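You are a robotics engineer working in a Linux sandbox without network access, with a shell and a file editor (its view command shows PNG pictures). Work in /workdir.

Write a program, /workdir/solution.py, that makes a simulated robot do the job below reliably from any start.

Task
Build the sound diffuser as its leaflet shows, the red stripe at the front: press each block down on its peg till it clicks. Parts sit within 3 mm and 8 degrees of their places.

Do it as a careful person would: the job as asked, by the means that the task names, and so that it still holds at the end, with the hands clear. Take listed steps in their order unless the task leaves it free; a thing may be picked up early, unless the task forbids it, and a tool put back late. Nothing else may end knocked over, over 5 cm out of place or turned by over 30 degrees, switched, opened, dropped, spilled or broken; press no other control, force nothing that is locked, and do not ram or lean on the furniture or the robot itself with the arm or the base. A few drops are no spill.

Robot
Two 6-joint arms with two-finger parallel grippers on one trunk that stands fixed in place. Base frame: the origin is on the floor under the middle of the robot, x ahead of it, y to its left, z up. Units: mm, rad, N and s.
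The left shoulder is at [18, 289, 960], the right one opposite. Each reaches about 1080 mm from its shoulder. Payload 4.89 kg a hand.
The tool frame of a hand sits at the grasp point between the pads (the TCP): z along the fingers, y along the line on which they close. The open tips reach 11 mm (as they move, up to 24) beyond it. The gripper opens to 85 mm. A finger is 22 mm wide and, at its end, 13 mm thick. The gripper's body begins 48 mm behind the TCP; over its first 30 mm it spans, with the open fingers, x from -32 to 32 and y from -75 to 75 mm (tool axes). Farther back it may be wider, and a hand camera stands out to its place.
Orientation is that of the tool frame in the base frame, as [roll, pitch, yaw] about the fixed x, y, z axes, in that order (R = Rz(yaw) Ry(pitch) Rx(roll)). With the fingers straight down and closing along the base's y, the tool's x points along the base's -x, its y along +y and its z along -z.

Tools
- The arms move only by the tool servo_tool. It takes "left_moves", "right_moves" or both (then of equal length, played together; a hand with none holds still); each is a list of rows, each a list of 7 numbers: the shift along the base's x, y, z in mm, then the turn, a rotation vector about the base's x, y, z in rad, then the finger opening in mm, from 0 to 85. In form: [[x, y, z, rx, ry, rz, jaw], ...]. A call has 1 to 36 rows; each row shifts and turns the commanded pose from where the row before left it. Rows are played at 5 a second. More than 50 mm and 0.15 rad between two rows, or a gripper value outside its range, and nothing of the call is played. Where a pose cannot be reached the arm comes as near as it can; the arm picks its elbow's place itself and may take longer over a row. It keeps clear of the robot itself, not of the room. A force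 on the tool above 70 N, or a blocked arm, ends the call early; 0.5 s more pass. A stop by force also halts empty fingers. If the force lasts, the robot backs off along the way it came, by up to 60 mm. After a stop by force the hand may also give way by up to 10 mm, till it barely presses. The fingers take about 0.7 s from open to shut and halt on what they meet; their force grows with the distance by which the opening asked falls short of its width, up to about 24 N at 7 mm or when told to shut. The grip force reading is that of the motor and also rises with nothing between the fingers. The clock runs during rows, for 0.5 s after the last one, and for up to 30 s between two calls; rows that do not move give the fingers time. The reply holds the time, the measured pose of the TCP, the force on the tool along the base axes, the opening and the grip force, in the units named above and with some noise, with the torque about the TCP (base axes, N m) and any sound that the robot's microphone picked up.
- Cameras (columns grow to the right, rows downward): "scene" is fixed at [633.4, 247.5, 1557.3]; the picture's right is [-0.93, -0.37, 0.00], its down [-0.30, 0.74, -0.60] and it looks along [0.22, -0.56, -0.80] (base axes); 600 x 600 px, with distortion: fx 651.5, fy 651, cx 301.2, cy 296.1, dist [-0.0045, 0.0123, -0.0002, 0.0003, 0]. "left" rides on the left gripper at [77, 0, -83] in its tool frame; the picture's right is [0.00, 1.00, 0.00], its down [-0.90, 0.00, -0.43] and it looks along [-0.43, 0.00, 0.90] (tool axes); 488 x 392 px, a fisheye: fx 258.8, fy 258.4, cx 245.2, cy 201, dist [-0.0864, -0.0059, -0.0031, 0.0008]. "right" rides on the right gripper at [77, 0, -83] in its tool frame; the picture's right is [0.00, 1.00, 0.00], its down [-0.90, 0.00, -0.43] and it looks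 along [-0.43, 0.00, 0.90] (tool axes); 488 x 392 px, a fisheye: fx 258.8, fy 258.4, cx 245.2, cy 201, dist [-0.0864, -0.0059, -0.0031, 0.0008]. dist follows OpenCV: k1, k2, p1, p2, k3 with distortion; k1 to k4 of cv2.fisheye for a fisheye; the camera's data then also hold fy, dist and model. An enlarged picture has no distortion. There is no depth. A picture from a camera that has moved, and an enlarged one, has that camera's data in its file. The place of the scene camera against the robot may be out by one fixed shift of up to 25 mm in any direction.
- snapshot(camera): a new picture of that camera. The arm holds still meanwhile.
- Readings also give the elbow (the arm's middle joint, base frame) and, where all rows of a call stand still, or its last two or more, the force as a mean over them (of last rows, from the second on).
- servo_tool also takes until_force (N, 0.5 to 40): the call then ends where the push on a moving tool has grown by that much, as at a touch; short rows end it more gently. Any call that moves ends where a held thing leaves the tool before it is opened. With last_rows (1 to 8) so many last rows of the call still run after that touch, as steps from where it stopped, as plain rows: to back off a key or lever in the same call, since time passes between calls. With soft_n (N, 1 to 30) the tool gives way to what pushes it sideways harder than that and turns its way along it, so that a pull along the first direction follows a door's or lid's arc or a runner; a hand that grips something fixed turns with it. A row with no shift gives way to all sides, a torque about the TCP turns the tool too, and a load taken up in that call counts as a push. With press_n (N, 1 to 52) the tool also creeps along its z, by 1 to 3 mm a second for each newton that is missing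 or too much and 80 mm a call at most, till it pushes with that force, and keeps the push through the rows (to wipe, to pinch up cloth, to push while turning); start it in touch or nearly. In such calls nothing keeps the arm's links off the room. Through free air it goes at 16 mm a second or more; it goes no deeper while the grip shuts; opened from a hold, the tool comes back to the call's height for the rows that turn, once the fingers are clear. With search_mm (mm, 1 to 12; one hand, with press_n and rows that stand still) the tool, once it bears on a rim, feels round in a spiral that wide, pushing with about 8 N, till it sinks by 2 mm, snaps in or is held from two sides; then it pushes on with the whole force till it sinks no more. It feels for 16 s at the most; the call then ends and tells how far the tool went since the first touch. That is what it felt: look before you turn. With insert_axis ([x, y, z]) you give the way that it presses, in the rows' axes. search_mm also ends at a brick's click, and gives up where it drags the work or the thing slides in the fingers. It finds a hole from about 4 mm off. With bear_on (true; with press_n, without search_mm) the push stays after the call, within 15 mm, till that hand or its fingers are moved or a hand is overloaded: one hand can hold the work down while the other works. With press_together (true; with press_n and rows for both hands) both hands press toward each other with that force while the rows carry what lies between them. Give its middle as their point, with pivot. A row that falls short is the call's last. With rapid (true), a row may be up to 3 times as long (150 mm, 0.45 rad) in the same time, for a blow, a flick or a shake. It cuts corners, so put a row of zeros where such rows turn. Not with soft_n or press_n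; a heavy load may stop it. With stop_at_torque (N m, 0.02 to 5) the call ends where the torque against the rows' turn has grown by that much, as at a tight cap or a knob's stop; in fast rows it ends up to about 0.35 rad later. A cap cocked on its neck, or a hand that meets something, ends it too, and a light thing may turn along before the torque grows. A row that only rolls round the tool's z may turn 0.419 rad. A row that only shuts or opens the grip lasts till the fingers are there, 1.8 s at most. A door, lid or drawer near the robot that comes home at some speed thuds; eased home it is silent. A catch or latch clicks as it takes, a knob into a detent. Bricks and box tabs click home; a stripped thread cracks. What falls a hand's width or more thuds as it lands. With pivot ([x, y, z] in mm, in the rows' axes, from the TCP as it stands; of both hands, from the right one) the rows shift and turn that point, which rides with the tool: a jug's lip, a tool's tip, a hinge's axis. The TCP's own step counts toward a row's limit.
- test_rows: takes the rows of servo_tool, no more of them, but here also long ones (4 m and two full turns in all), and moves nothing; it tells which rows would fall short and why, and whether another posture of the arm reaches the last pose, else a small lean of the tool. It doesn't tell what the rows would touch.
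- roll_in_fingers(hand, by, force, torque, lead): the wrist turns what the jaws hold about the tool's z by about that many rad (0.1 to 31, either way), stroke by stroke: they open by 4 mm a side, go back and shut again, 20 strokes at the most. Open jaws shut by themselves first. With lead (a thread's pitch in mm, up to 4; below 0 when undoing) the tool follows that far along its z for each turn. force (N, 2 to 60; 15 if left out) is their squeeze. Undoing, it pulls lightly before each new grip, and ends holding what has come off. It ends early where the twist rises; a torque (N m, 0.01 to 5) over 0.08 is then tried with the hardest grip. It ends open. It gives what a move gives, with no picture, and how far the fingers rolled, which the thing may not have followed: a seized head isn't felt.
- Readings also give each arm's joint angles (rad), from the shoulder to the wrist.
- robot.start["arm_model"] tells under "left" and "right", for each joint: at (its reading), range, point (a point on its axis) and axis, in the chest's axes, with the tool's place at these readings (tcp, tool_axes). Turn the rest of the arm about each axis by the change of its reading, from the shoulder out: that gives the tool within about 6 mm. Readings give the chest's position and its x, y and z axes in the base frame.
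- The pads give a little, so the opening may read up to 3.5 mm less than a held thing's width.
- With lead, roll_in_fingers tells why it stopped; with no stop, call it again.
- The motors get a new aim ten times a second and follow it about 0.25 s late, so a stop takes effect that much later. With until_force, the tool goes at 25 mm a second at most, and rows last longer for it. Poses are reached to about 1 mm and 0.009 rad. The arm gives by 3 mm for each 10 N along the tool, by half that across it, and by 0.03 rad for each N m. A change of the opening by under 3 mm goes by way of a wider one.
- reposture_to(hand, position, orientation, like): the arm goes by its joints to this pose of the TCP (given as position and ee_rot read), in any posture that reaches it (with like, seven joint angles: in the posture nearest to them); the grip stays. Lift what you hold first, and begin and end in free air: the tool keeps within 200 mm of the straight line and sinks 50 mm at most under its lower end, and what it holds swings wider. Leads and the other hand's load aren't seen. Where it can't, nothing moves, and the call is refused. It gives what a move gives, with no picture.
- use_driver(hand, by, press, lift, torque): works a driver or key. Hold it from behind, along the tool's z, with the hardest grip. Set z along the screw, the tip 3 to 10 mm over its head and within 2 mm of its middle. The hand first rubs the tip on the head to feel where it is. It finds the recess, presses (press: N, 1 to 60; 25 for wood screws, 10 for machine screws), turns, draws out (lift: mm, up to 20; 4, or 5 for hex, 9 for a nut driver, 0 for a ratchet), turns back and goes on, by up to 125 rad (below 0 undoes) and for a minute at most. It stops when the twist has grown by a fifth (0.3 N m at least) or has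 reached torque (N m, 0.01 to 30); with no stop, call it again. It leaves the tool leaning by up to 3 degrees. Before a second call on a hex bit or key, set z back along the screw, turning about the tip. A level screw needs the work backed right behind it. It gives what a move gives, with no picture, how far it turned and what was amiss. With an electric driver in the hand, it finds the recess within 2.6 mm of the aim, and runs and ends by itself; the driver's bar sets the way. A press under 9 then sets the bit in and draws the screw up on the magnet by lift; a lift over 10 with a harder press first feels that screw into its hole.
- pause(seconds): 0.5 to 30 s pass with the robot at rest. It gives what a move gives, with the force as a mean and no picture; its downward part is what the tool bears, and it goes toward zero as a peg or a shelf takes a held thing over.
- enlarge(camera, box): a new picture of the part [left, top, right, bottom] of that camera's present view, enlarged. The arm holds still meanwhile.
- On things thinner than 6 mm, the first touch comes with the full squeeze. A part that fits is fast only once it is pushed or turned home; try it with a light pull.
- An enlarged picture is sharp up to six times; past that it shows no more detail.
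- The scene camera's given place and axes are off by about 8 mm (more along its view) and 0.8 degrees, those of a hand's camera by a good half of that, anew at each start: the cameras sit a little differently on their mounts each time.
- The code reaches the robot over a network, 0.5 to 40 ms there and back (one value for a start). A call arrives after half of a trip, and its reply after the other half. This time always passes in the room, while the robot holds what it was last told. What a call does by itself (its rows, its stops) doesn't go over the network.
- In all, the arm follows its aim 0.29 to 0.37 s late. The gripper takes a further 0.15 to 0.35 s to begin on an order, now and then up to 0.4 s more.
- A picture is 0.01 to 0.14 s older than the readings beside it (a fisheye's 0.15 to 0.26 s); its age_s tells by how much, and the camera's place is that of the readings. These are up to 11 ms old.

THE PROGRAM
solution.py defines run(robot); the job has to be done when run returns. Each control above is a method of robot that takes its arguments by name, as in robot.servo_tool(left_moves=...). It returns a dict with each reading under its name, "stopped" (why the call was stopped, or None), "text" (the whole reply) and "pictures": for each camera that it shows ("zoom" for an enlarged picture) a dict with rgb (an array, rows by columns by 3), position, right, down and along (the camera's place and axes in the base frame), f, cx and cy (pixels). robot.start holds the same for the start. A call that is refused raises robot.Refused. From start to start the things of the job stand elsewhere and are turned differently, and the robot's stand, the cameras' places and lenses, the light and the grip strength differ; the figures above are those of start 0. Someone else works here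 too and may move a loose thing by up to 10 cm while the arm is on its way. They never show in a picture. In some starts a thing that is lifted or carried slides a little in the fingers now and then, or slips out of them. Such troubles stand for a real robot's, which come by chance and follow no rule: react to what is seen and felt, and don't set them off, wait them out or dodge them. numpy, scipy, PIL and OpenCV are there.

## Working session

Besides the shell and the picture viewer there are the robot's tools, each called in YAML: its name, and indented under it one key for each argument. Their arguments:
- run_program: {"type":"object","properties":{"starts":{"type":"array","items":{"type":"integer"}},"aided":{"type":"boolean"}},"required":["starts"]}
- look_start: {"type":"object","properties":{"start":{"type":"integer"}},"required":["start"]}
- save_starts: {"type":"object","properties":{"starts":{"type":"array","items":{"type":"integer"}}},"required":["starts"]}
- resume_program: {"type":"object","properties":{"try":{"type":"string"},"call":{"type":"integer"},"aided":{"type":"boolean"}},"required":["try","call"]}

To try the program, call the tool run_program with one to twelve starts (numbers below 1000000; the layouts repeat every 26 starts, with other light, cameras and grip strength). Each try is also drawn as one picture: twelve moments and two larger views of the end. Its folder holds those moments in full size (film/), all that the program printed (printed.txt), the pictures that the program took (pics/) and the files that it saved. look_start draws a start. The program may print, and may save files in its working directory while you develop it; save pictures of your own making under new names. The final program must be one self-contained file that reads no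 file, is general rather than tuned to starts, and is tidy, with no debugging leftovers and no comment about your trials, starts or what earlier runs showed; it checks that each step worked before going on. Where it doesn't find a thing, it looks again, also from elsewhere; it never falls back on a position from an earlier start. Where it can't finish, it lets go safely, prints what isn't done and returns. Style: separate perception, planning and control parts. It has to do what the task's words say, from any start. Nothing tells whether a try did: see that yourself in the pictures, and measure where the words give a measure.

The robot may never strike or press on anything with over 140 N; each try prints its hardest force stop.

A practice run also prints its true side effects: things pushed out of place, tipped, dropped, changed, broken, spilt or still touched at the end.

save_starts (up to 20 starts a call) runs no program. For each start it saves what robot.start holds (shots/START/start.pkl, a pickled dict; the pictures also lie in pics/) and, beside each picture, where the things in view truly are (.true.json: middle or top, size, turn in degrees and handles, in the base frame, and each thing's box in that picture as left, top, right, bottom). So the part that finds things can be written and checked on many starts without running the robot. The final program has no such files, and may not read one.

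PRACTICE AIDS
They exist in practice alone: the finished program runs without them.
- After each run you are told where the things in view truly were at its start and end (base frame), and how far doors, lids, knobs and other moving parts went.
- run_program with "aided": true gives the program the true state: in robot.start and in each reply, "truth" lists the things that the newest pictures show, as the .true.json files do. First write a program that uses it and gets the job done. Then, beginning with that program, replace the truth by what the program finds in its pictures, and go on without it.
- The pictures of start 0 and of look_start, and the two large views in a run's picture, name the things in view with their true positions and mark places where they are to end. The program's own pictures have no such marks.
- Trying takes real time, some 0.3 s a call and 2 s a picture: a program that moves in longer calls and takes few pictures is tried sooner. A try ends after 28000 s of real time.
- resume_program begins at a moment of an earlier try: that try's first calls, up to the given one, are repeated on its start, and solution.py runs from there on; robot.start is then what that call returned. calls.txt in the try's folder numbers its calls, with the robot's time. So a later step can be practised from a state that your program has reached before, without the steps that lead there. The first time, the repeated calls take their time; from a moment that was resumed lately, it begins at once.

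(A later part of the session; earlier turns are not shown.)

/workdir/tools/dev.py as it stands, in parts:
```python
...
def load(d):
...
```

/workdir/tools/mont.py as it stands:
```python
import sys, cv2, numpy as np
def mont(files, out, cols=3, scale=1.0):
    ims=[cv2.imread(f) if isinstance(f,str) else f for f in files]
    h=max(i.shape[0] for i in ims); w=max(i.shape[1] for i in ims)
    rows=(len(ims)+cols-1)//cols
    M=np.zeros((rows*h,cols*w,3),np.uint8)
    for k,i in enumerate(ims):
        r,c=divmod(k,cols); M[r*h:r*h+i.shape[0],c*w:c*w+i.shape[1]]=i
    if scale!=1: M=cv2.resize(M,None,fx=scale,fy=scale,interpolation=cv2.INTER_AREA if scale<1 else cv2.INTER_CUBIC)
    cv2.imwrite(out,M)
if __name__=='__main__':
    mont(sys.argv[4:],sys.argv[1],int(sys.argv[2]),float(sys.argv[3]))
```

```bash
cd /workdir && ls -la . src tools exp && cat src/10_head.py src/20_things.py src/30_robot.py
```

```text
.:
total 56
drwxr-xr-x 10 agent agent  4096 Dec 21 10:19 .
drwxr-xr-x 22 root  root   4096 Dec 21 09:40 ..
drwxr-xr-x  2 agent agent  4096 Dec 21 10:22 exp
drwxr-xr-x  2 agent agent  4096 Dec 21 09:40 pics
drwxr-xr-x 19 agent agent  4096 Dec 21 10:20 runs
drwxr-xr-x 28 agent agent  4096 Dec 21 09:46 shots
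-rw-r--r--  1 agent agent 15749 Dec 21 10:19 solution.py
drwxr-xr-x  2 agent agent  4096 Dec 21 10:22 src
drwxr-xr-x  3 agent agent  4096 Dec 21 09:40 start0
drwxr-xr-x  2 agent agent  4096 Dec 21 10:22 tools
drwxr-xr-x  2 agent agent  4096 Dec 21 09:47 view

exp:
total 48
drwxr-xr-x  2 agent agent 4096 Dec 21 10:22 .
drwxr-xr-x 10 agent agent 4096 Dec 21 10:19 ..
-rw-r--r--  1 agent agent 1505 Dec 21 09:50 base.py
-rw-r--r--  1 agent agent 1382 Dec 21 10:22 col.py
-rw-r--r--  1 agent agent 1199 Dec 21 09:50 e2.py
-rw-r--r--  1 agent agent 2362 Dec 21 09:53 e3.py
-rw-r--r--  1 agent agent 2284 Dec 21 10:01 e4.py
-rw-r--r--  1 agent agent  239 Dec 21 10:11 e5.py
-rw-r--r--  1 agent agent 1603 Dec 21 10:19 e6.py
-rw-r--r--  1 agent agent 2988 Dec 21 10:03 fit1.py
-rw-r--r--  1 agent agent 2388 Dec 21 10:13 fit2.py
-rw-r--r--  1 agent agent 1196 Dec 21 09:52 grid.py

src:
total 44
drwxr-xr-x  2 agent agent 4096 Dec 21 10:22 .
drwxr-xr-x 10 agent agent 4096 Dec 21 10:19 ..
-rw-r--r--  1 agent agent  461 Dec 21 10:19 10_head.py
-rw-r--r--  1 agent agent 5452 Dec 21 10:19 20_things.py
-rw-r--r--  1 agent agent 4439 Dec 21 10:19 30_robot.py
-rw-r--r--  1 agent agent 4152 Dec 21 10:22 40_view.py
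-rw-r--r--  1 agent agent 2596 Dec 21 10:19 60_arm.py
-rw-r--r--  1 agent agent 1198 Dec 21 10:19 90_rec.py

tools:
total 20
drwxr-xr-x  2 agent agent 4096 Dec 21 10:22 .
drwxr-xr-x 10 agent agent 4096 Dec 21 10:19 ..
-rw-r--r--  1 agent agent 1802 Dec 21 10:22 dev.py
-rw-r--r--  1 agent agent  618 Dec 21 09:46 mont.py
-rw-r--r--  1 agent agent  336 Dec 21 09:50 truth.py
"""Builds the sound diffuser that the leaflet shows, with the right arm and its hand camera.

The file has five parts: the things of the job, the robot's geometry, perception, planning
and control.  Lengths are in mm, angles in rad and forces in N, all in the base frame.
"""
import itertools
from dataclasses import dataclass, field, replace

import cv2
import numpy as np
from scipy.optimize import least_squares
from scipy.spatial.transform import Rotation

# ======================================================================================
# The things of the job
# ======================================================================================

BLOCK_WIDTH = 40.0
BLOCK_HEIGHT = {"cream": 30.0, "orange": 55.0, "teal": 80.0, "brown": 105.0}  # leaflet's order
BLOCK_BEVEL = 1.0
SOCKET_WIDTH = 13.0

PLATE = np.array([194.0, 164.0, 18.0])
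ROWS, COLUMNS, PITCH = 3, 4, 41.0
PEG_SETBACK, PEG_WIDTH, PEG_SHOULDER, PEG_HEIGHT = 6.0, 12.0, 11.0, 13.0
STRIPE_LENGTH, STRIPE_WIDTH, STRIPE_Y = 185.0, 15.0, -72.0
PEGS = list(itertools.product(range(ROWS), range(COLUMNS)))  # row 0 is next to the stripe

UP = np.array([0.0, 0.0, 1.0])


def unit(vector):
    return vector / np.linalg.norm(vector, axis=-1, keepdims=True)


def wrap(angle, period=2 * np.pi):
    return (angle + period / 2) % period - period / 2


def turn(vector):
    return Rotation.from_rotvec(vector).as_matrix()


def turn_z(angle):
    c, s = np.cos(angle), np.sin(angle)
    return np.array([[c, -s, 0.0], [s, c, 0.0], [0.0, 0.0, 1.0]])


def turn_vector(matrix):
    return Rotation.from_matrix(matrix).as_rotvec()


@dataclass(frozen=True, eq=False)
class Pose:
    """A frame: its origin p and its axes, the columns of R."""
    p: np.ndarray
    R: np.ndarray

    def __matmul__(self, other):
        return Pose(self.p + self.R @ other.p, self.R @ other.R)

    def inverse(self):
        return Pose(-self.R.T @ self.p, self.R.T)

    def apply(self, points):
        return points @ self.R.T + self.p

    def local(self, points):
        return (points - self.p) @ self.R

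    def shifted(self, shift):
        return Pose(self.p + shift, self.R)

    def raised(self, height):
        return self.shifted(UP * height)

    def nudged(self, step):
        """Shifted by step[:3] and turned by step[3:], both in its own axes."""
        return self @ Pose(np.asarray(step[:3], float), turn(step[3:]))

    @property
    def yaw(self):
        return np.arctan2(self.R[1, 0], self.R[0, 0])


def flat_pose(x, y, z, yaw):
    return Pose(np.array([x, y, z], float), turn_z(yaw))


CORNERS = np.array(list(itertools.product((-1.0, 1.0), repeat=3)))


@dataclass(eq=False)
class Box:
    """A cuboid: the pose of its middle and half its size."""
    pose: Pose
    half: np.ndarray

    @classmethod
    def spanning(cls, x, y, z):
        limits = np.sort(np.array([x, y, z], float))
        return cls(Pose(limits.mean(1), np.eye(3)), np.ptp(limits, axis=1) / 2)

    def carried_by(self, frame):
        return Box(frame @ self.pose, self.half)

    def corners(self, margin=0.0):
        return self.pose.apply(CORNERS * (self.half + margin))

    @property
    def top(self):
        return self.pose.p[2] + np.abs(self.pose.R[2]) @ self.half

    @property
    def bottom(self):
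        return 2 * self.pose.p[2] - self.top

    def distance(self, points):
        """Signed distance of points from the surface."""
        excess = np.abs(self.pose.local(points)) - self.half
        return np.linalg.norm(np.maximum(excess, 0), axis=-1) + np.minimum(excess.max(-1), 0)

    def hides(self, eye, points, margin=0.0):
        """Whether the cuboid stands between the eye and each point."""
        start = self.pose.local(eye)
        way = self.pose.local(points) - start
        way[np.abs(way) < 1e-9] = 1e-9
        a, b = (-self.half - margin - start) / way, (self.half + margin - start) / way
        enter, leave = np.minimum(a, b).max(-1), np.maximum(a, b).min(-1)
        return (enter < leave) & (enter < 1) & (leave > 0)

    def skin(self, spacing):
        """Points all over the surface."""
        ticks = [np.linspace(-h, h, int(np.ceil(2 * h / spacing)) + 1) for h in self.half]
        grid = np.stack(np.meshgrid(*ticks), -1).reshape(-1, 3)
        return self.pose.apply(grid[(np.abs(grid) > self.half - 1e-6).any(1)])


@dataclass(eq=False)
class Block(Box):
    """A diffuser block.  Its own z runs from the socket to the top."""
    colour: str = ""

    @classmethod
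    def at(cls, colour, pose):
        return cls(pose, np.array([BLOCK_WIDTH, BLOCK_WIDTH, BLOCK_HEIGHT[colour]]) / 2, colour)

    def posed(self, pose):
        return Block(pose, self.half, self.colour)

    @property
    def upright(self):
        return self.pose.R[2, 2] > 0.99


@dataclass(eq=False)
class Board:
    """The peg board.  Its frame lies in the plate's top, with y pointing away from the stripe."""
    pose: Pose
    built: dict = field(default_factory=dict)

    @property
    def table(self):
        return self.pose.p[2] - PLATE[2]

    @staticmethod
    def peg_place(peg):
        row, column = peg
        return np.array([(column - (COLUMNS - 1) / 2) * PITCH,
                         (row - (ROWS - 1) / 2) * PITCH + PEG_SETBACK, 0.0])

    def seat(self, peg, colour):
        """A block of this colour as it sits on this peg."""
        middle = self.peg_place(peg) + UP * BLOCK_HEIGHT[colour] / 2
        return Block.at(colour, self.pose @ Pose(middle, np.eye(3)))

    def blocks(self):
        return [self.seat(peg, colour) for peg, colour in self.built.items()]

    def plate(self):
        return Box(self.pose.raised(-PLATE[2] / 2), PLATE / 2)

    def free_pegs(self):
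        half = np.array([PEG_WIDTH, PEG_WIDTH, PEG_HEIGHT]) / 2
        return [Box(self.pose @ Pose(self.peg_place(peg) + UP * half[2], np.eye(3)), half)
                for peg in PEGS if peg not in self.built]


# ======================================================================================
# The robot's geometry
# ======================================================================================

FINGERS_DOWN = np.diag([-1.0, 1.0, -1.0])
WIDE_OPEN = 85.0
FINGER_WIDTH, FINGER_THICKNESS = 22.0, 13.5
CAMERA_PLACE = np.array([77.0, 0.0, -84.0])


def hand_axes(heading, lean=0.0):
    """Tool axes with the camera looking towards heading and the fingers leaning that way."""
    return turn_z(heading) @ turn([0.0, -lean, 0.0]) @ FINGERS_DOWN


def heading_of(axes):
    return np.arctan2(-axes[0, 1], axes[1, 1])


def tip_reach(opening):
    """How far the finger tips stand beyond the TCP."""
    return np.sqrt(57.15 ** 2 - (opening / 2 - 5.7) ** 2) - 33.2


def finger_boxes(opening):
    gap, tip, width = opening / 2, tip_reach(opening), FINGER_WIDTH / 2
    boxes = []
    for side in (-1, 1):
        boxes.append(Box.spanning((-width, width), (side * gap, side * (gap + FINGER_THICKNESS)),
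                                  (tip - 39, tip)))
        boxes.append(Box.spanning((-14, 14), (side * gap, side * (gap + 19)), (tip - 58, tip - 37)))
        boxes.append(Box.spanning((-14, 14), (side * gap, side * (gap + 31)), (tip - 58, tip - 43)))
    return boxes


BODY_BOXES = [Box.spanning((-14, 14), (57, 75), (-95, -34)),
              Box.spanning((-14, 14), (-75, -57), (-95, -34)),
              Box.spanning((-20, 20), (-58, 58), (-100, -46))]
WRIST_BOXES = [Box.spanning((-38, 38), (-38, 38), (-200, -100)),
               Box.spanning((-70, -36), (-34, 34), (-170, -98)),
               Box.spanning((38, 99), (-14, 14), (-128, -82))]


class Kinematics:
    """What the arm can reach in its elbow-up posture, from the robot's own arm model."""
    BEND_RESERVE, ROLL_RESERVE, LINK_RADIUS = 10.0, 0.12, 62.0

    def __init__(self, model, chest):
        point, axis = np.array(model["point"]), np.array(model["axis"])
        tcp, along = np.array(model["tcp"]), np.array(model["tool_axes"])[2]
        normal = axis[1]

        def span(a, b):
            return np.linalg.norm(np.cross(a - b, normal))

        self.base = point[0] + chest
        self.tool = (tcp - point[5]) @ along
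        wrist = tcp - self.tool * along
        self.offset = (wrist - point[0]) @ normal
        self.link = span(wrist, point[4])
        self.length = span(point[3], point[1]) + span(point[4], point[3])
        self.roll_range = model["range"][6][1]

    def bearing(self, point):
        return np.arctan2(point[1] - self.base[1], point[0] - self.base[0])

    def polar(self, bearing, radius, height):
        return np.append(self.base[:2] + radius * np.array([np.cos(bearing), np.sin(bearing)]), height)

    def posture(self, pose):
        """The arm's stretch, its last joint's angle and three points along the wrist."""
        along = pose.R[:, 2]
        wrist = pose.p - self.tool * along
        radius = max(np.linalg.norm((wrist - self.base)[:2]), 2 * abs(self.offset))
        normal = turn_z(self.bearing(wrist) - np.arcsin(self.offset / radius))[:, 1]
        outward = unit(np.cross(along, normal))
        knee = wrist - self.link * outward
        forearm_end = knee - self.offset * normal
        roll = np.arctan2(outward @ pose.R[:, 1], -outward @ pose.R[:, 0])
        return np.linalg.norm(forearm_end - self.base), roll, np.array([wrist, knee, forearm_end])

    def reaches(self, pose, spare=0.0):
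        stretch, roll, _ = self.posture(pose)
        return (stretch < self.length - self.BEND_RESERVE - spare
                and abs(roll) < self.roll_range - self.ROLL_RESERVE)

    def line(self, start, end, step=40.0, step_angle=0.13):
        """Poses from start to end; the wrist turns the way that its last joint allows."""
        def unwrapped(pose):
            rough = self.bearing(pose.p) - self.posture(pose)[1]
            return rough + wrap(heading_of(pose.R) - rough)

        first, last = unwrapped(start), unwrapped(end)
        lean = turn_z(-first) @ start.R
        change = turn_vector(turn_z(-last) @ end.R @ lean.T)
        angle = np.hypot(last - first, np.linalg.norm(change))
        count = int(np.ceil(max(np.linalg.norm(end.p - start.p) / step, angle / step_angle, 1)))
        return [Pose(start.p + t * (end.p - start.p),
                     turn_z(first + t * (last - first)) @ turn(t * change) @ lean)
                for t in np.arange(1, count + 1) / count]
```

```bash
cd /workdir && cat src/40_view.py src/60_arm.py src/90_rec.py tools/dev.py exp/e6.py
```

```text
# ======================================================================================
# Perception
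# ======================================================================================

class Lens:
    """Maps points in a camera's frame to pixels, for a fisheye or an undistorted picture."""
    WIDEST = 1.05

    def __init__(self, picture):
        self.focal = np.array([picture["f"], picture.get("fy", picture["f"])])
        self.centre = np.array([picture["cx"], picture["cy"]])
        self.size = np.array(picture["rgb"].shape[1::-1])
        self.fisheye = picture["dist"] if picture.get("model") == "fisheye" else None

    def project(self, points):
        side, depth = points[..., :2], points[..., 2:]
        if self.fisheye is None:
            return side / np.maximum(depth, 1.0) * self.focal + self.centre
        radius = np.hypot(side[..., :1], side[..., 1:]) + 1e-9
        angle = np.minimum(np.arctan2(radius, depth), 1.5)
        bent = angle * np.polyval([*self.fisheye[::-1], 1.0], angle ** 2)
        return side * (bent / radius) * self.focal + self.centre

    def rays(self, pixels):
        side = (pixels - self.centre) / self.focal
        if self.fisheye is not None:
            bent = np.linalg.norm(side, axis=-1, keepdims=True) + 1e-9
            angles = np.linspace(0, 1.4, 500)
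            angle = np.interp(bent, angles * np.polyval([*self.fisheye[::-1], 1.0], angles ** 2), angles)
            side = side * np.tan(angle) / bent
        return unit(np.concatenate([side, np.ones_like(side[..., :1])], -1))

    def covers(self, points):
        pixels = self.project(points)
        inside = ((pixels > 2) & (pixels < self.size - 3)).all(-1)
        return inside & (points[..., 2] > np.cos(self.WIDEST) * np.linalg.norm(points, axis=-1))


@dataclass
class Camera:
    """What is known of the hand camera: its pose on the tool and the table's tint in its pictures."""
    mount: Pose
    tint: np.ndarray = field(default_factory=lambda: np.zeros(2))


def chroma(shades):
    return np.stack([shades[..., 0] - shades[..., 1], shades[..., 2] - shades[..., 1]], -1)


def lookup(image, pixels):
    """Bilinear samples of an image at any array of pixel places."""
    flat = pixels.reshape(-1, 2).astype(np.float32)
    padded = np.pad(flat, ((0, 512 - len(flat) % 512), (0, 0))).reshape(-1, 512, 2)
    found = cv2.remap(image, padded, None, cv2.INTER_LINEAR, borderMode=cv2.BORDER_REPLICATE)
    return found.reshape(-1, *image.shape[2:])[:len(flat)].reshape(pixels.shape[:-1] + image.shape[2:])


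class View:
    """A picture of the hand camera, with the tool's pose and opening at that moment."""

    def __init__(self, picture, camera, tool, opening):
        self.lens, self.camera, self.tool, self.opening = Lens(picture), camera, tool, opening
        self.rgb = cv2.GaussianBlur(picture["rgb"].astype(np.float32), (0, 0), 0.7)
        self.shades = np.log(self.rgb + 8)
        self.hand = [box.carried_by(tool) for box in finger_boxes(opening) + BODY_BOXES]

    @property
    def eye(self):
        return self.tool @ self.camera.mount

    def project(self, points):
        return self.lens.project(self.eye.local(points))

    def sees(self, points, screens=(), hand_margin=2.5):
        """Which points are in the picture and hidden neither by the hand nor by the screens."""
        eye = self.eye
        seen = self.lens.covers(eye.local(points))
        for box in self.hand:
            seen[seen] = ~box.hides(eye.p, points[seen], hand_margin)
        for box in screens:
            seen[seen] = ~box.hides(eye.p, points[seen], -0.3)
        return seen

    def colours(self, points):
        """Tint against the table's, and brightness, where the points appear."""
        shades = lookup(self.shades, self.project(points))
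        return chroma(shades) - self.camera.tint, shades[..., 1]

    def across(self, points, directions):
        """Where points on edges appear, and the edges' normals in the picture."""
        pixels = self.project(points)
        along = unit(self.project(points + directions) - pixels + 1e-9)
        return pixels, along[..., ::-1] * [1, -1]


# ======================================================================================
# Control
# ======================================================================================

class Trouble(Exception):
    """A step did not work."""


class Arm:
    """One arm with its gripper, its senses and its camera."""
    MOST_ROWS, SETTLING_ROWS = 36, 2

    def __init__(self, robot, side):
        self.robot, self.side = robot, side
        self.kinematics = Kinematics(robot.start["arm_model"][side], np.array(robot.start["chest position"]))
        self.reading = robot.start
        self.jaw = min(self.opening, WIDE_OPEN)
        self.aim = self.pose
        self.sounds = []
        self.lens = robot.start["pictures"][side]
        axes = np.column_stack([self.lens[key] for key in ("right", "down", "along")])
        self.mount = Pose(CAMERA_PLACE, Rotation.from_matrix(self.pose.R.T @ axes).as_matrix())

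    @property
    def pose(self):
        angles = self.reading[self.side + "_ee_rot"]
        return Pose(np.array(self.reading[self.side + "_position"], float),
                    Rotation.from_euler("xyz", angles).as_matrix())

    @property
    def opening(self):
        return self.reading[self.side + "_opening"]

    @property
    def force(self):
        return np.array(self.reading.get(self.side + "_mean force", self.reading[self.side + "_force"]))

    def play(self, rows, **options):
        """Plays rows; true if nothing stopped them."""
        for first in range(0, len(rows), self.MOST_ROWS):
            moves = [[float(value) for value in row] for row in rows[first:first + self.MOST_ROWS]]
            self.reading = self.robot.servo_tool(**{self.side + "_moves": moves}, **options)
            if self.reading.get("heard"):
                self.sounds.append(str(self.reading["heard"]))
            if self.reading["stopped"]:
                self.aim = self.pose
                return False
        return True

    def follow(self, poses, step=40.0, settle=True, **options):
        """Moves through the poses in straight lines; true if it got to the last one."""
        rows = []
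        for goal in poses:
            for pose in self.kinematics.line(self.aim, goal, step):
                rows.append([*(pose.p - self.aim.p), *turn_vector(pose.R @ self.aim.R.T), self.jaw])
                self.aim = pose
        if settle:
            rows += [[0.0] * 6 + [self.jaw]] * self.SETTLING_ROWS
        return self.play(rows, **options)

    def set_jaw(self, opening):
        self.jaw = opening
        self.play([[0.0] * 6 + [opening]] * 3)




import pickle as _pickle, time as _time, builtins as _b, traceback as _tb


class _Recorder:
    def __init__(self, robot):
        self._robot, self.start, self.Refused, self.calls = robot, robot.start, robot.Refused, []

    def __getattr__(self, name):
        def call(**kw):
            try:
                reply = getattr(self._robot, name)(**kw)
            except self.Refused as e:
                self.calls.append((name, kw, str(e)))
                raise
            self.calls.append((name, kw, reply))
            return reply
        return call


_run = run
_LOG = []
_REC = [None]


def log(*a):
    _LOG.append("[%d] " % (len(_REC[0].calls) if _REC[0] else 0) + " ".join(str(x) for x in a))


def run(robot):
    np.set_printoptions(suppress=True, precision=2, linewidth=200)
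    rec = _REC[0] = _Recorder(robot)
    t0, c0 = _time.time(), _time.process_time()
    try:
        _run(rec)
    except Exception:
        log(_tb.format_exc())
        raise
    finally:
        log("real %.0f cpu %.0f" % (_time.time() - t0, _time.process_time() - c0))
        _pickle.dump((rec.start, rec.calls), open("rec.pkl", "wb"))
        open("log.txt", "w").write("\n".join(_LOG) + "\n")
import sys,glob,pickle,time,numpy as np,cv2,os
sys.path.insert(0,'/workdir/tools')
from mont import mont
np.set_printoptions(suppress=True,precision=2,linewidth=200)
def log(*a): pass
for f in sorted(glob.glob('/workdir/src/[1-8]*.py')): exec(compile(open(f).read(),f,'exec'),globals())
def tool_of(r,side='right'): return Pose(np.array(r[side+'_position'],float),Rotation.from_euler('xyz',r[side+'_ee_rot']).as_matrix())
def load(d):
    s,calls=pickle.load(open(d+'/rec.pkl','rb')); last=s
    pic=s['pictures']['right']; A=np.c_[pic['right'],pic['down'],pic['along']]
    cam=Camera(Pose(CAMERA_PLACE,Rotation.from_matrix(tool_of(s).R.T@A).as_matrix())); V=[]
    for i,(n,kw,r) in enumerate(calls):
        if isinstance(r,str): continue
        if 'right_position' in r: last=r
        if n in('snapshot','enlarge') and kw['camera']=='right':
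            v=View(list(r['pictures'].values())[0],cam,tool_of(last),last['right_opening']); v.call=i+1; v.truth=r.get('truth'); V.append(v)
    return s,calls,cam,V
def true_things(s,calls=()):
    T={}
    for t in s['truth']+[t for c in calls[-1:] for t in c[2].get('truth',[]) if 'leaflet' in t['name']]: T[(t['name'],tuple(t['centre']))]=t
    T=list(T.values()); b=[t for t in T if 'board' in t['name']][0]
    board=Board(flat_pose(*b['centre'][:2],758,np.radians(b['yaw'])))
    blocks=[Block.at(t['name'].split()[0],flat_pose(*t['centre'][:2],740+t['size'][2]/2,np.radians(t['yaw']))) for t in T if 'block' in t['name']]
    return board,blocks,T
def draw(v,pts_list,scale=2):
    im=cv2.resize(v.rgb[...,::-1].astype('uint8'),None,fx=scale,fy=scale,interpolation=cv2.INTER_CUBIC)
    for P,col in pts_list:
        if len(P):
            for u in v.project(P): cv2.circle(im,tuple(np.round((u+.5)*scale-.5).astype(int)),1,col,-1)
    return im
def fish(pic,cam,P):
    x,y,z=cam.local(np.atleast_2d(P)).T
    r=np.hypot(x,y); t=np.arctan2(r,z); k=pic['dist']; td=t*(1+k[0]*t**2+k[1]*t**4+k[2]*t**6+k[3]*t**8)
    return np.c_[pic['cx']+pic['f']*td*x/r,pic['cy']+pic['fy']*td*y/r]
def run(robot):
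    left=Arm(robot,'left'); left.follow([Pose(np.array([430,400,1080.]),hand_axes(0))],settle=False)
    a=Arm(robot,'right'); K=a.kinematics
    def go(pose):
        ok=K.reaches(pose); a.follow([pose]); log(ok,K.posture(pose)[:2],a.pose.p-pose.p,turn_vector(a.pose.R@pose.R.T)*1e3,a.reading['right_joint angles'])
    def zoom(pts):
        uv=fish(a.lens,a.pose@a.mount,pts); lo=uv.min(0); hi=uv.max(0); m=(lo+hi)/2; s=(hi-lo).max()/2
        robot.enlarge(camera='right',box=[int(max(0,m[0]-s)),int(max(0,m[1]-s)),int(min(488,m[0]+s)),int(min(392,m[1]+s))])
    B=np.radians([-6,12,30])
    for b,r,l in [(b,720,0) for b in B]+[(b,870,.35) for b in B[::-1]]:
        go(Pose(K.polar(b,r,1000),hand_axes(b,l))); robot.snapshot(camera='right')
    b=[t for t in robot.start['truth'] if 'board' in t['name']][0]
    board=Board(flat_pose(*b['centre'][:2],758,np.radians(b['yaw']))); c=board.pose.p; az=K.bearing(c)
    for h,l in [(0,.6),(1.2,0),(0,0),(-1.2,0)]:
        R=hand_axes(az+h,l); d=unit(R@np.array([-.22,0,1]))
        pose=Pose(c-d*(330 if l else 280)-R@CAMERA_PLACE,R)
        while not K.reaches(pose): pose=pose.shifted(-turn_z(az)[:,0]*10)
        go(pose); zoom(board.plate().corners(12))
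    go(Pose(np.array([800,c[1]-60,980]),hand_axes(0,.6))); robot.snapshot(camera='right'); robot.enlarge(camera='right',box=[130,40,360,270])
```

```bash
cd /workdir && cat exp/fit2.py exp/col.py tools/mont.py; cat > /tmp/a.py <<'E'
exec(open('tools/dev.py').read())
s,calls,cam,V=load('runs/013_start7')
cv2.imwrite('view/a.png',np.vstack([np.hstack([v.rgb[...,::-1].astype('uint8') for v in V[:3]]),np.hstack([v.rgb[...,::-1].astype('uint8') for v in V[3:6]])]))
E
python3 /tmp/a.py; ls runs
```

```text
import sys
sys.argv=['x','cam']
src=open('exp/fit1.py').read().split("x=np.r_[np.zeros(6)")[0]
exec(src)
g=np.array([41,41,6,6,11,92.5,-72,7.5,97,82.])
B=np.array([736,-362,757]); RB=Rz(np.radians(-11))
X=np.zeros((len(M),6))
# start from the pegs' blobs
for i,m in enumerate(M):
    rgb=m[3]['rgb'].astype(float); P=np.array([[(c-1.5)*41,6+(r-1)*41,12] for c in range(4) for r in range(3)])@RB.T+B
    uv=proj(cam(m,X[i]),P); k=(rgb[...,0]-rgb[...,2]>60).astype('uint8'); n,l,st,ce=cv2.connectedComponentsWithStats(k)
    ce=ce[(st[:,4]>100)&(st[:,4]<1500)]; o=ce[np.linalg.norm(uv[:,None]-ce,axis=2).argmin(1)]
    X[i]=least_squares(lambda v:np.r_[(proj(cam(m,v),P)-o).ravel(),v/[4,4,4,8,8,8]],X[i]).x
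for W in (5,4,3,2.5,2,2,2):
    P,T=model(g); P=P@RB.T+B; T=T@RB.T; obs=[]
    for m,x in zip(M,X):
        cm=cam(m,x); uv=proj(cm,P); t=proj(cm,P+T)-uv; t/=np.linalg.norm(t,axis=1)[:,None]; n=t[:,::-1]*[1,-1]
        im=cv2.GaussianBlur(m[3]['rgb'].astype('f'),(0,0),.7)
        s=np.arange(-W,W+.01,.1); q=uv[:,None]+s[None,:,None]*n[:,None]
        f=lambda q:np.stack([map_coordinates(im[...,k],[q[...,1],q[...,0]],order=1) for k in range(3)],-1)
        gr=np.linalg.norm(f(q+.75*n[:,None])-f(q-.75*n[:,None]),axis=-1)
        k=gr.argmax(1); obs.append((uv+s[k,None]*n,n,(gr.max(1)>8)*1.))
    def res(v):
        P=model(np.r_[v[-8:],97,82])[0]@RB.T+B
        return np.concatenate([((proj(cam(m,v[6*i:6*i+6]),P)-o[0])*o[1]).sum(1)*o[2] for i,(m,o) in enumerate(zip(M,obs))])
    r=least_squares(res,np.r_[X.ravel(),g[:8]],loss='cauchy',f_scale=max(.3,W/6)); X=r.x[:-8].reshape(-1,6); g[:8]=r.x[-8:]
print(np.median(abs(r.fun)),g.round(2)); 
for m,x in zip(M,X):
    c,A,z=cam(m,x); c0,A0,_=cam(m,np.zeros(6))
    print(x.round(2),'world',(c-c0).round(2),(Ro.from_matrix(A@A0.T).as_rotvec()*1e3).round(1),z['age_s'])
g0=np.r_[g[:8],97,82]; g0[:2]=41
for mode in ('cam','tcp'):
  for tilt in (0,1):
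    def res2(v):
        P=model(np.r_[41,41,v[10:16],97*v[16],82*v[16]])[0]@(Rz(v[9]*1e-3)@Ro.from_rotvec(np.r_[v[17:19]*1e-3*tilt,0]).as_matrix()).T+v[6:9]
        return np.concatenate([((proj(cam(m,v[:6]),P)-o[0])*o[1]).sum(1)*o[2] for m,o in zip(M,obs)])
    r=least_squares(res2,np.r_[np.zeros(6),B,np.radians(-11)*1e3,g[2:8],1,0,0],loss='cauchy',f_scale=.5)
    print(mode,np.median(abs(r.fun)).round(3),r.x.round(3),np.median(abs(r.fun.reshape(len(M),-1)),1).round(2))
exec(open('tools/dev.py').read())
for d in sorted(glob.glob('runs/013_*')):
    s,calls,cam,V=load(d); board,blocks,T=true_things(s,calls)
    g=np.stack(np.meshgrid(np.arange(660,1000,8.),np.arange(-520,0,8.),[740.]),-1).reshape(-1,3)
    scr=[Box(b.pose,b.half+6) for b in blocks]+[Box(board.plate().pose,board.plate().half+6)]
    C=[v.colours(g[v.sees(g,scr)]) for v in V[:6]]
    cam.tint=np.median(np.vstack([c[0] for c in C]),0); L=np.median(np.concatenate([c[1] for c in C]))
    out={}
    top=np.array([[x,y,0] for x in(-10,0,10) for y in (-10,0,10)],float)
    for v in V[:6]:
        for b in blocks:
            P=b.pose.apply(top+UP*b.half[2]); k=v.sees(P,[o for o in scr if o.pose is not b.pose])
            if k.all(): c,l=v.colours(P); out.setdefault(b.colour,[]).append([*np.median(c,0),np.median(l)-L])
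        for n,P in (('red',[[x,-72,0] for x in(-70,-50,50,70)]),('grey',[[x,y,0] for x in(-41,0,41) for y in (-14,26,68)])):
            P=board.pose.apply(np.array(P,float)); k=v.sees(P,scr[:-1])
            if k.all(): c,l=v.colours(P); out.setdefault(n,[]).append([*np.median(c,0),np.median(l)-L])
    print(d[-7:],'tint',cam.tint,round(L,2),'sd',np.vstack([c[0] for c in C]).std(0))
    print('   ',' '.join(f'{k[:2]}{np.median(x,0)}' for k,x in sorted(out.items())))
    print('   ',' '.join(f'{k[:2]}{np.ptp(x,axis=0)}' for k,x in sorted(out.items())))
import sys, cv2, numpy as np
def mont(files, out, cols=3, scale=1.0):
    ims=[cv2.imread(f) if isinstance(f,str) else f for f in files]
    h=max(i.shape[0] for i in ims); w=max(i.shape[1] for i in ims)
    rows=(len(ims)+cols-1)//cols
    M=np.zeros((rows*h,cols*w,3),np.uint8)
    for k,i in enumerate(ims):
        r,c=divmod(k,cols); M[r*h:r*h+i.shape[0],c*w:c*w+i.shape[1]]=i
    if scale!=1: M=cv2.resize(M,None,fx=scale,fy=scale,interpolation=cv2.INTER_AREA if scale<1 else cv2.INTER_CUBIC)
    cv2.imwrite(out,M)
if __name__=='__main__':
    mont(sys.argv[4:],sys.argv[1],int(sys.argv[2]),float(sys.argv[3]))
002_start1
005_start2
006_start14
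007_start2
008_start2
009_start2
010_start2
011_start2
012_start2
013_start0
013_start10
013_start14
013_start2
013_start21
013_start24
013_start4
013_start7
```

View /workdir/view/a.png

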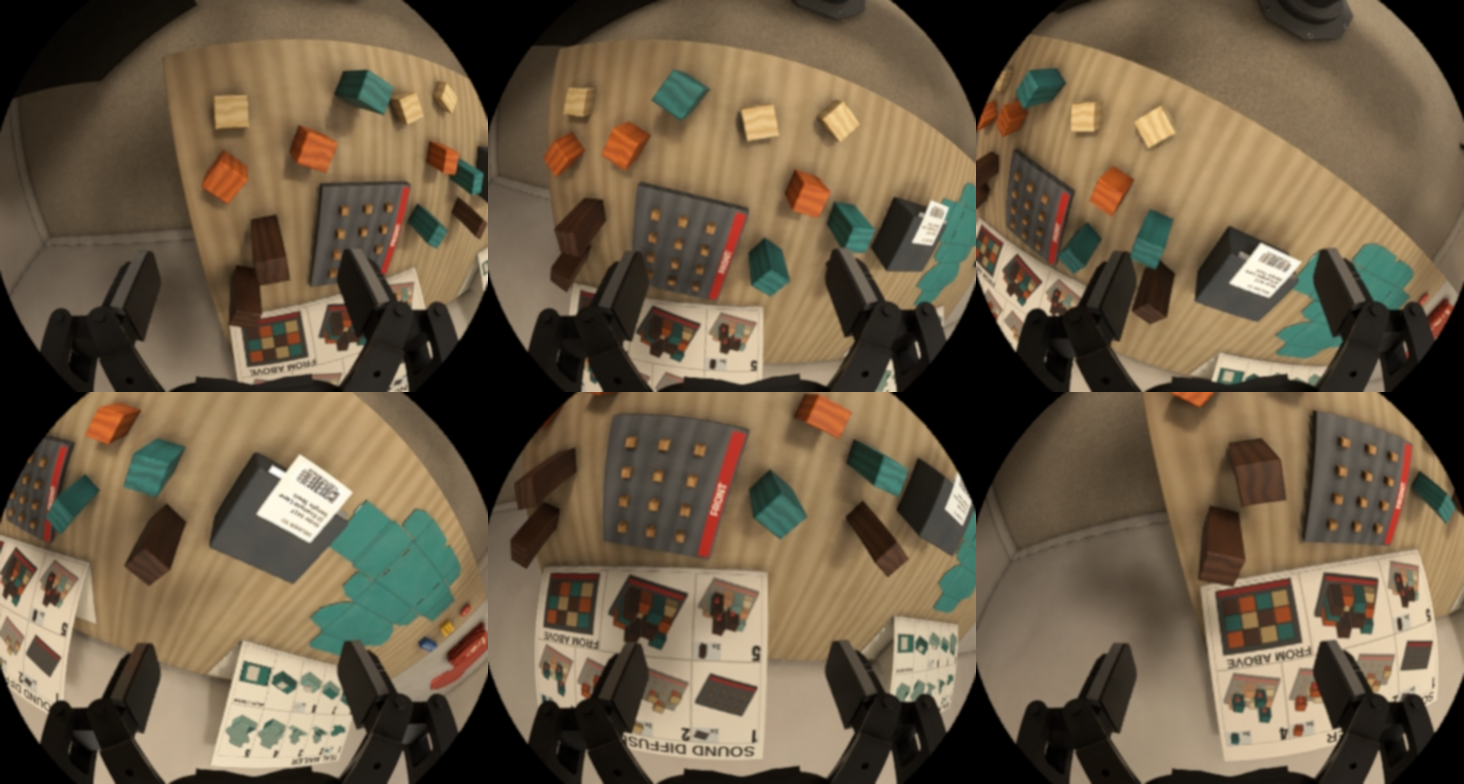

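```bash
cd /workdir && ls runs/011_start2 runs/012_start2 runs/012_start2/film; cat runs/012_start2/printed.txt | head -30; cat exp/e5.py; python3 -c "
import json
d=json.load(open('shots/2/pics/000_scene.true.json')) if __import__('os').path.exists('shots/2/pics/000_scene.true.json') else None
print(json.dumps(d)[:2500])"; ls shots/2 shots/2/pics
```

```text
runs/011_start2:
calls.txt
film
film.png
printed.txt
solution.py

runs/012_start2:
calls.txt
film
film.png
printed.txt
solution.py

runs/012_start2/film:
00_51s.png
01_51s.png
02_57s.png
03_57s.png
04_57s.png
05_63s.png
06_63s.png
07_69s.png
08_69s.png
09_69s.png
10_69s.png
11_69s.png
a 62.8 [825.6, -320.4, 914.7] [3.14, 0.0, 1.56] F [-0.1, 0.2, -3.7] T [-0.06, 0.02, 0.0] o 39.9 40.9 None {}
b 65.4 [810.3, -320.3, 805.1] [3.131, -0.004, 1.557] F [-0.1, -0.7, 1.7] T [0.02, 0.06, 0.03] o 39.9 41.1 stopped in row 1 (right hand): the force on the tool changed by as much as was asked; the commanded pose now lies on the row's line, as far along as the tool got {'heard': 'pop', 'stopped in row 1 (right hand)': "the force on the tool changed by as much as was asked; the commanded pose now lies on the row's line, as far along as the tool got"}
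def run(robot):
    h=H(robot); h.jaw=0
    h.go(h.p+[0,0,130]); h.go(R=Rz(-np.radians(80))@h.R); h.go(h.p+[70,40,0]); h.show('a')
    h.go(h.p+[-20,0,-120]); h.go(h.p+[0,0,-20],until_force=6); h.show('b'); h.grip(60); h.go(h.p+[0,0,120])
{"time_s": 0.0, "things": [{"name": "grey diffuser board", "centre": [736.0, -362.0, 756.0], "size": [194.0, 164.0, 31.0], "yaw": -11.0, "tilt": 0, "foot_top_z": [740.0, 771.0], "box": [170, 294, 373, 444]}, {"name": "cream diffuser block", "centre": [709.0, -195.0, 755.0], "size": [40.0, 40.0, 30.0], "yaw": 17.0, "tilt": 0, "foot_top_z": [740.0, 770.0], "box": [150, 284, 194, 325]}, {"name": "cream diffuser block", "centre": [638.0, -566.0, 755.0], "size": [40.0, 40.0, 30.0], "yaw": -93.0, "tilt": 0, "foot_top_z": [740.0, 770.0], "box": [307, 479, 364, 542]}, {"name": "cream diffuser block", "centre": [686.0, -88.0, 755.0], "size": [40.0, 40.0, 30.0], "yaw": -112.0, "tilt": 0, "foot_top_z": [740.0, 770.0], "box": [94, 257, 131, 295]}, {"name": "orange diffuser block", "centre": [703.0, -510.0, 767.0], "size": [40.0, 40.0, 55.0], "yaw": -94.0, "tilt": 0, "foot_top_z": [740.0, 795.0], "box": [313, 399, 367, 470]}, {"name": "orange diffuser block", "centre": [822.0, -199.0, 767.0], "size": [40.0, 40.0, 55.0], "yaw": -52.0, "tilt": 0, "foot_top_z": [740.0, 795.0], "box": [219, 238, 254, 287]}, {"name": "orange diffuser block", "centre": [765.0, -545.0, 767.0], "size": [40.0, 40.0, 55.0], "yaw": 89.0, "tilt": 0, "foot_top_z": [740.0, 795.0], "box": [374, 387, 429, 457]}, {"name": "teal diffuser block", "centre": [754.0, -124.0, 780.0], "size": [40.0, 40.0, 80.0], "yaw": -95.0, "tilt": 0, "foot_top_z": [740.0, 820.0], "box": [141, 219, 187, 287]}, {"name": "teal diffuser block", "centre": [891.0, -443.0, 780.0], "size": [40.0, 40.0, 80.0], "yaw":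 166.0, "tilt": 0, "foot_top_z": [740.0, 820.0], "box": [379, 279, 429, 353]}, {"name": "teal diffuser block", "centre": [900.0, -182.0, 780.0], "size": [40.0, 40.0, 80.0], "yaw": -108.0, "tilt": 0, "foot_top_z": [740.0, 820.0], "box": [251, 196, 287, 260]}, {"name": "brown diffuser block", "centre": [857.0, -584.0, 792.0], "size": [40.0, 40.0, 105.0], "yaw": -101.0, "tilt": 0, "foot_top_z": [740.0, 845.0], "box": [450, 333, 517, 430]}, {"name": "brown diffuser block", "centre": [846.0, -77.0, 792.0], "size": [40.0, 40.0, 105.0], "yaw": -100.0, "tilt": 0, "foot_top_z": [740.0, 845.0], "box": [173, 167, 216, 246]}, {"name": "brown diffuser block", "centre": [881.0, -514.0, 792.0], "size": [40.0, 40.0, 105.0], "yaw": -101.0, "tilt": 0, "foot_top_z": [740.0, 845.0], "box": [416, 294, 476, 387]}, {"name": "address label", "centre": [742.0, 25.0, 815.0], "size": [70.0, 78.0, 0.0], "yaw": -90.0, "tilt": 0, "foot_top_z": [814.
shots/2:
pics
start.pkl

shots/2/pics:
000_left.json
000_left.png
000_left.true.json
000_right.json
000_right.png
000_right.true.json
000_scene.json
000_scene.png
000_scene.true.json
```

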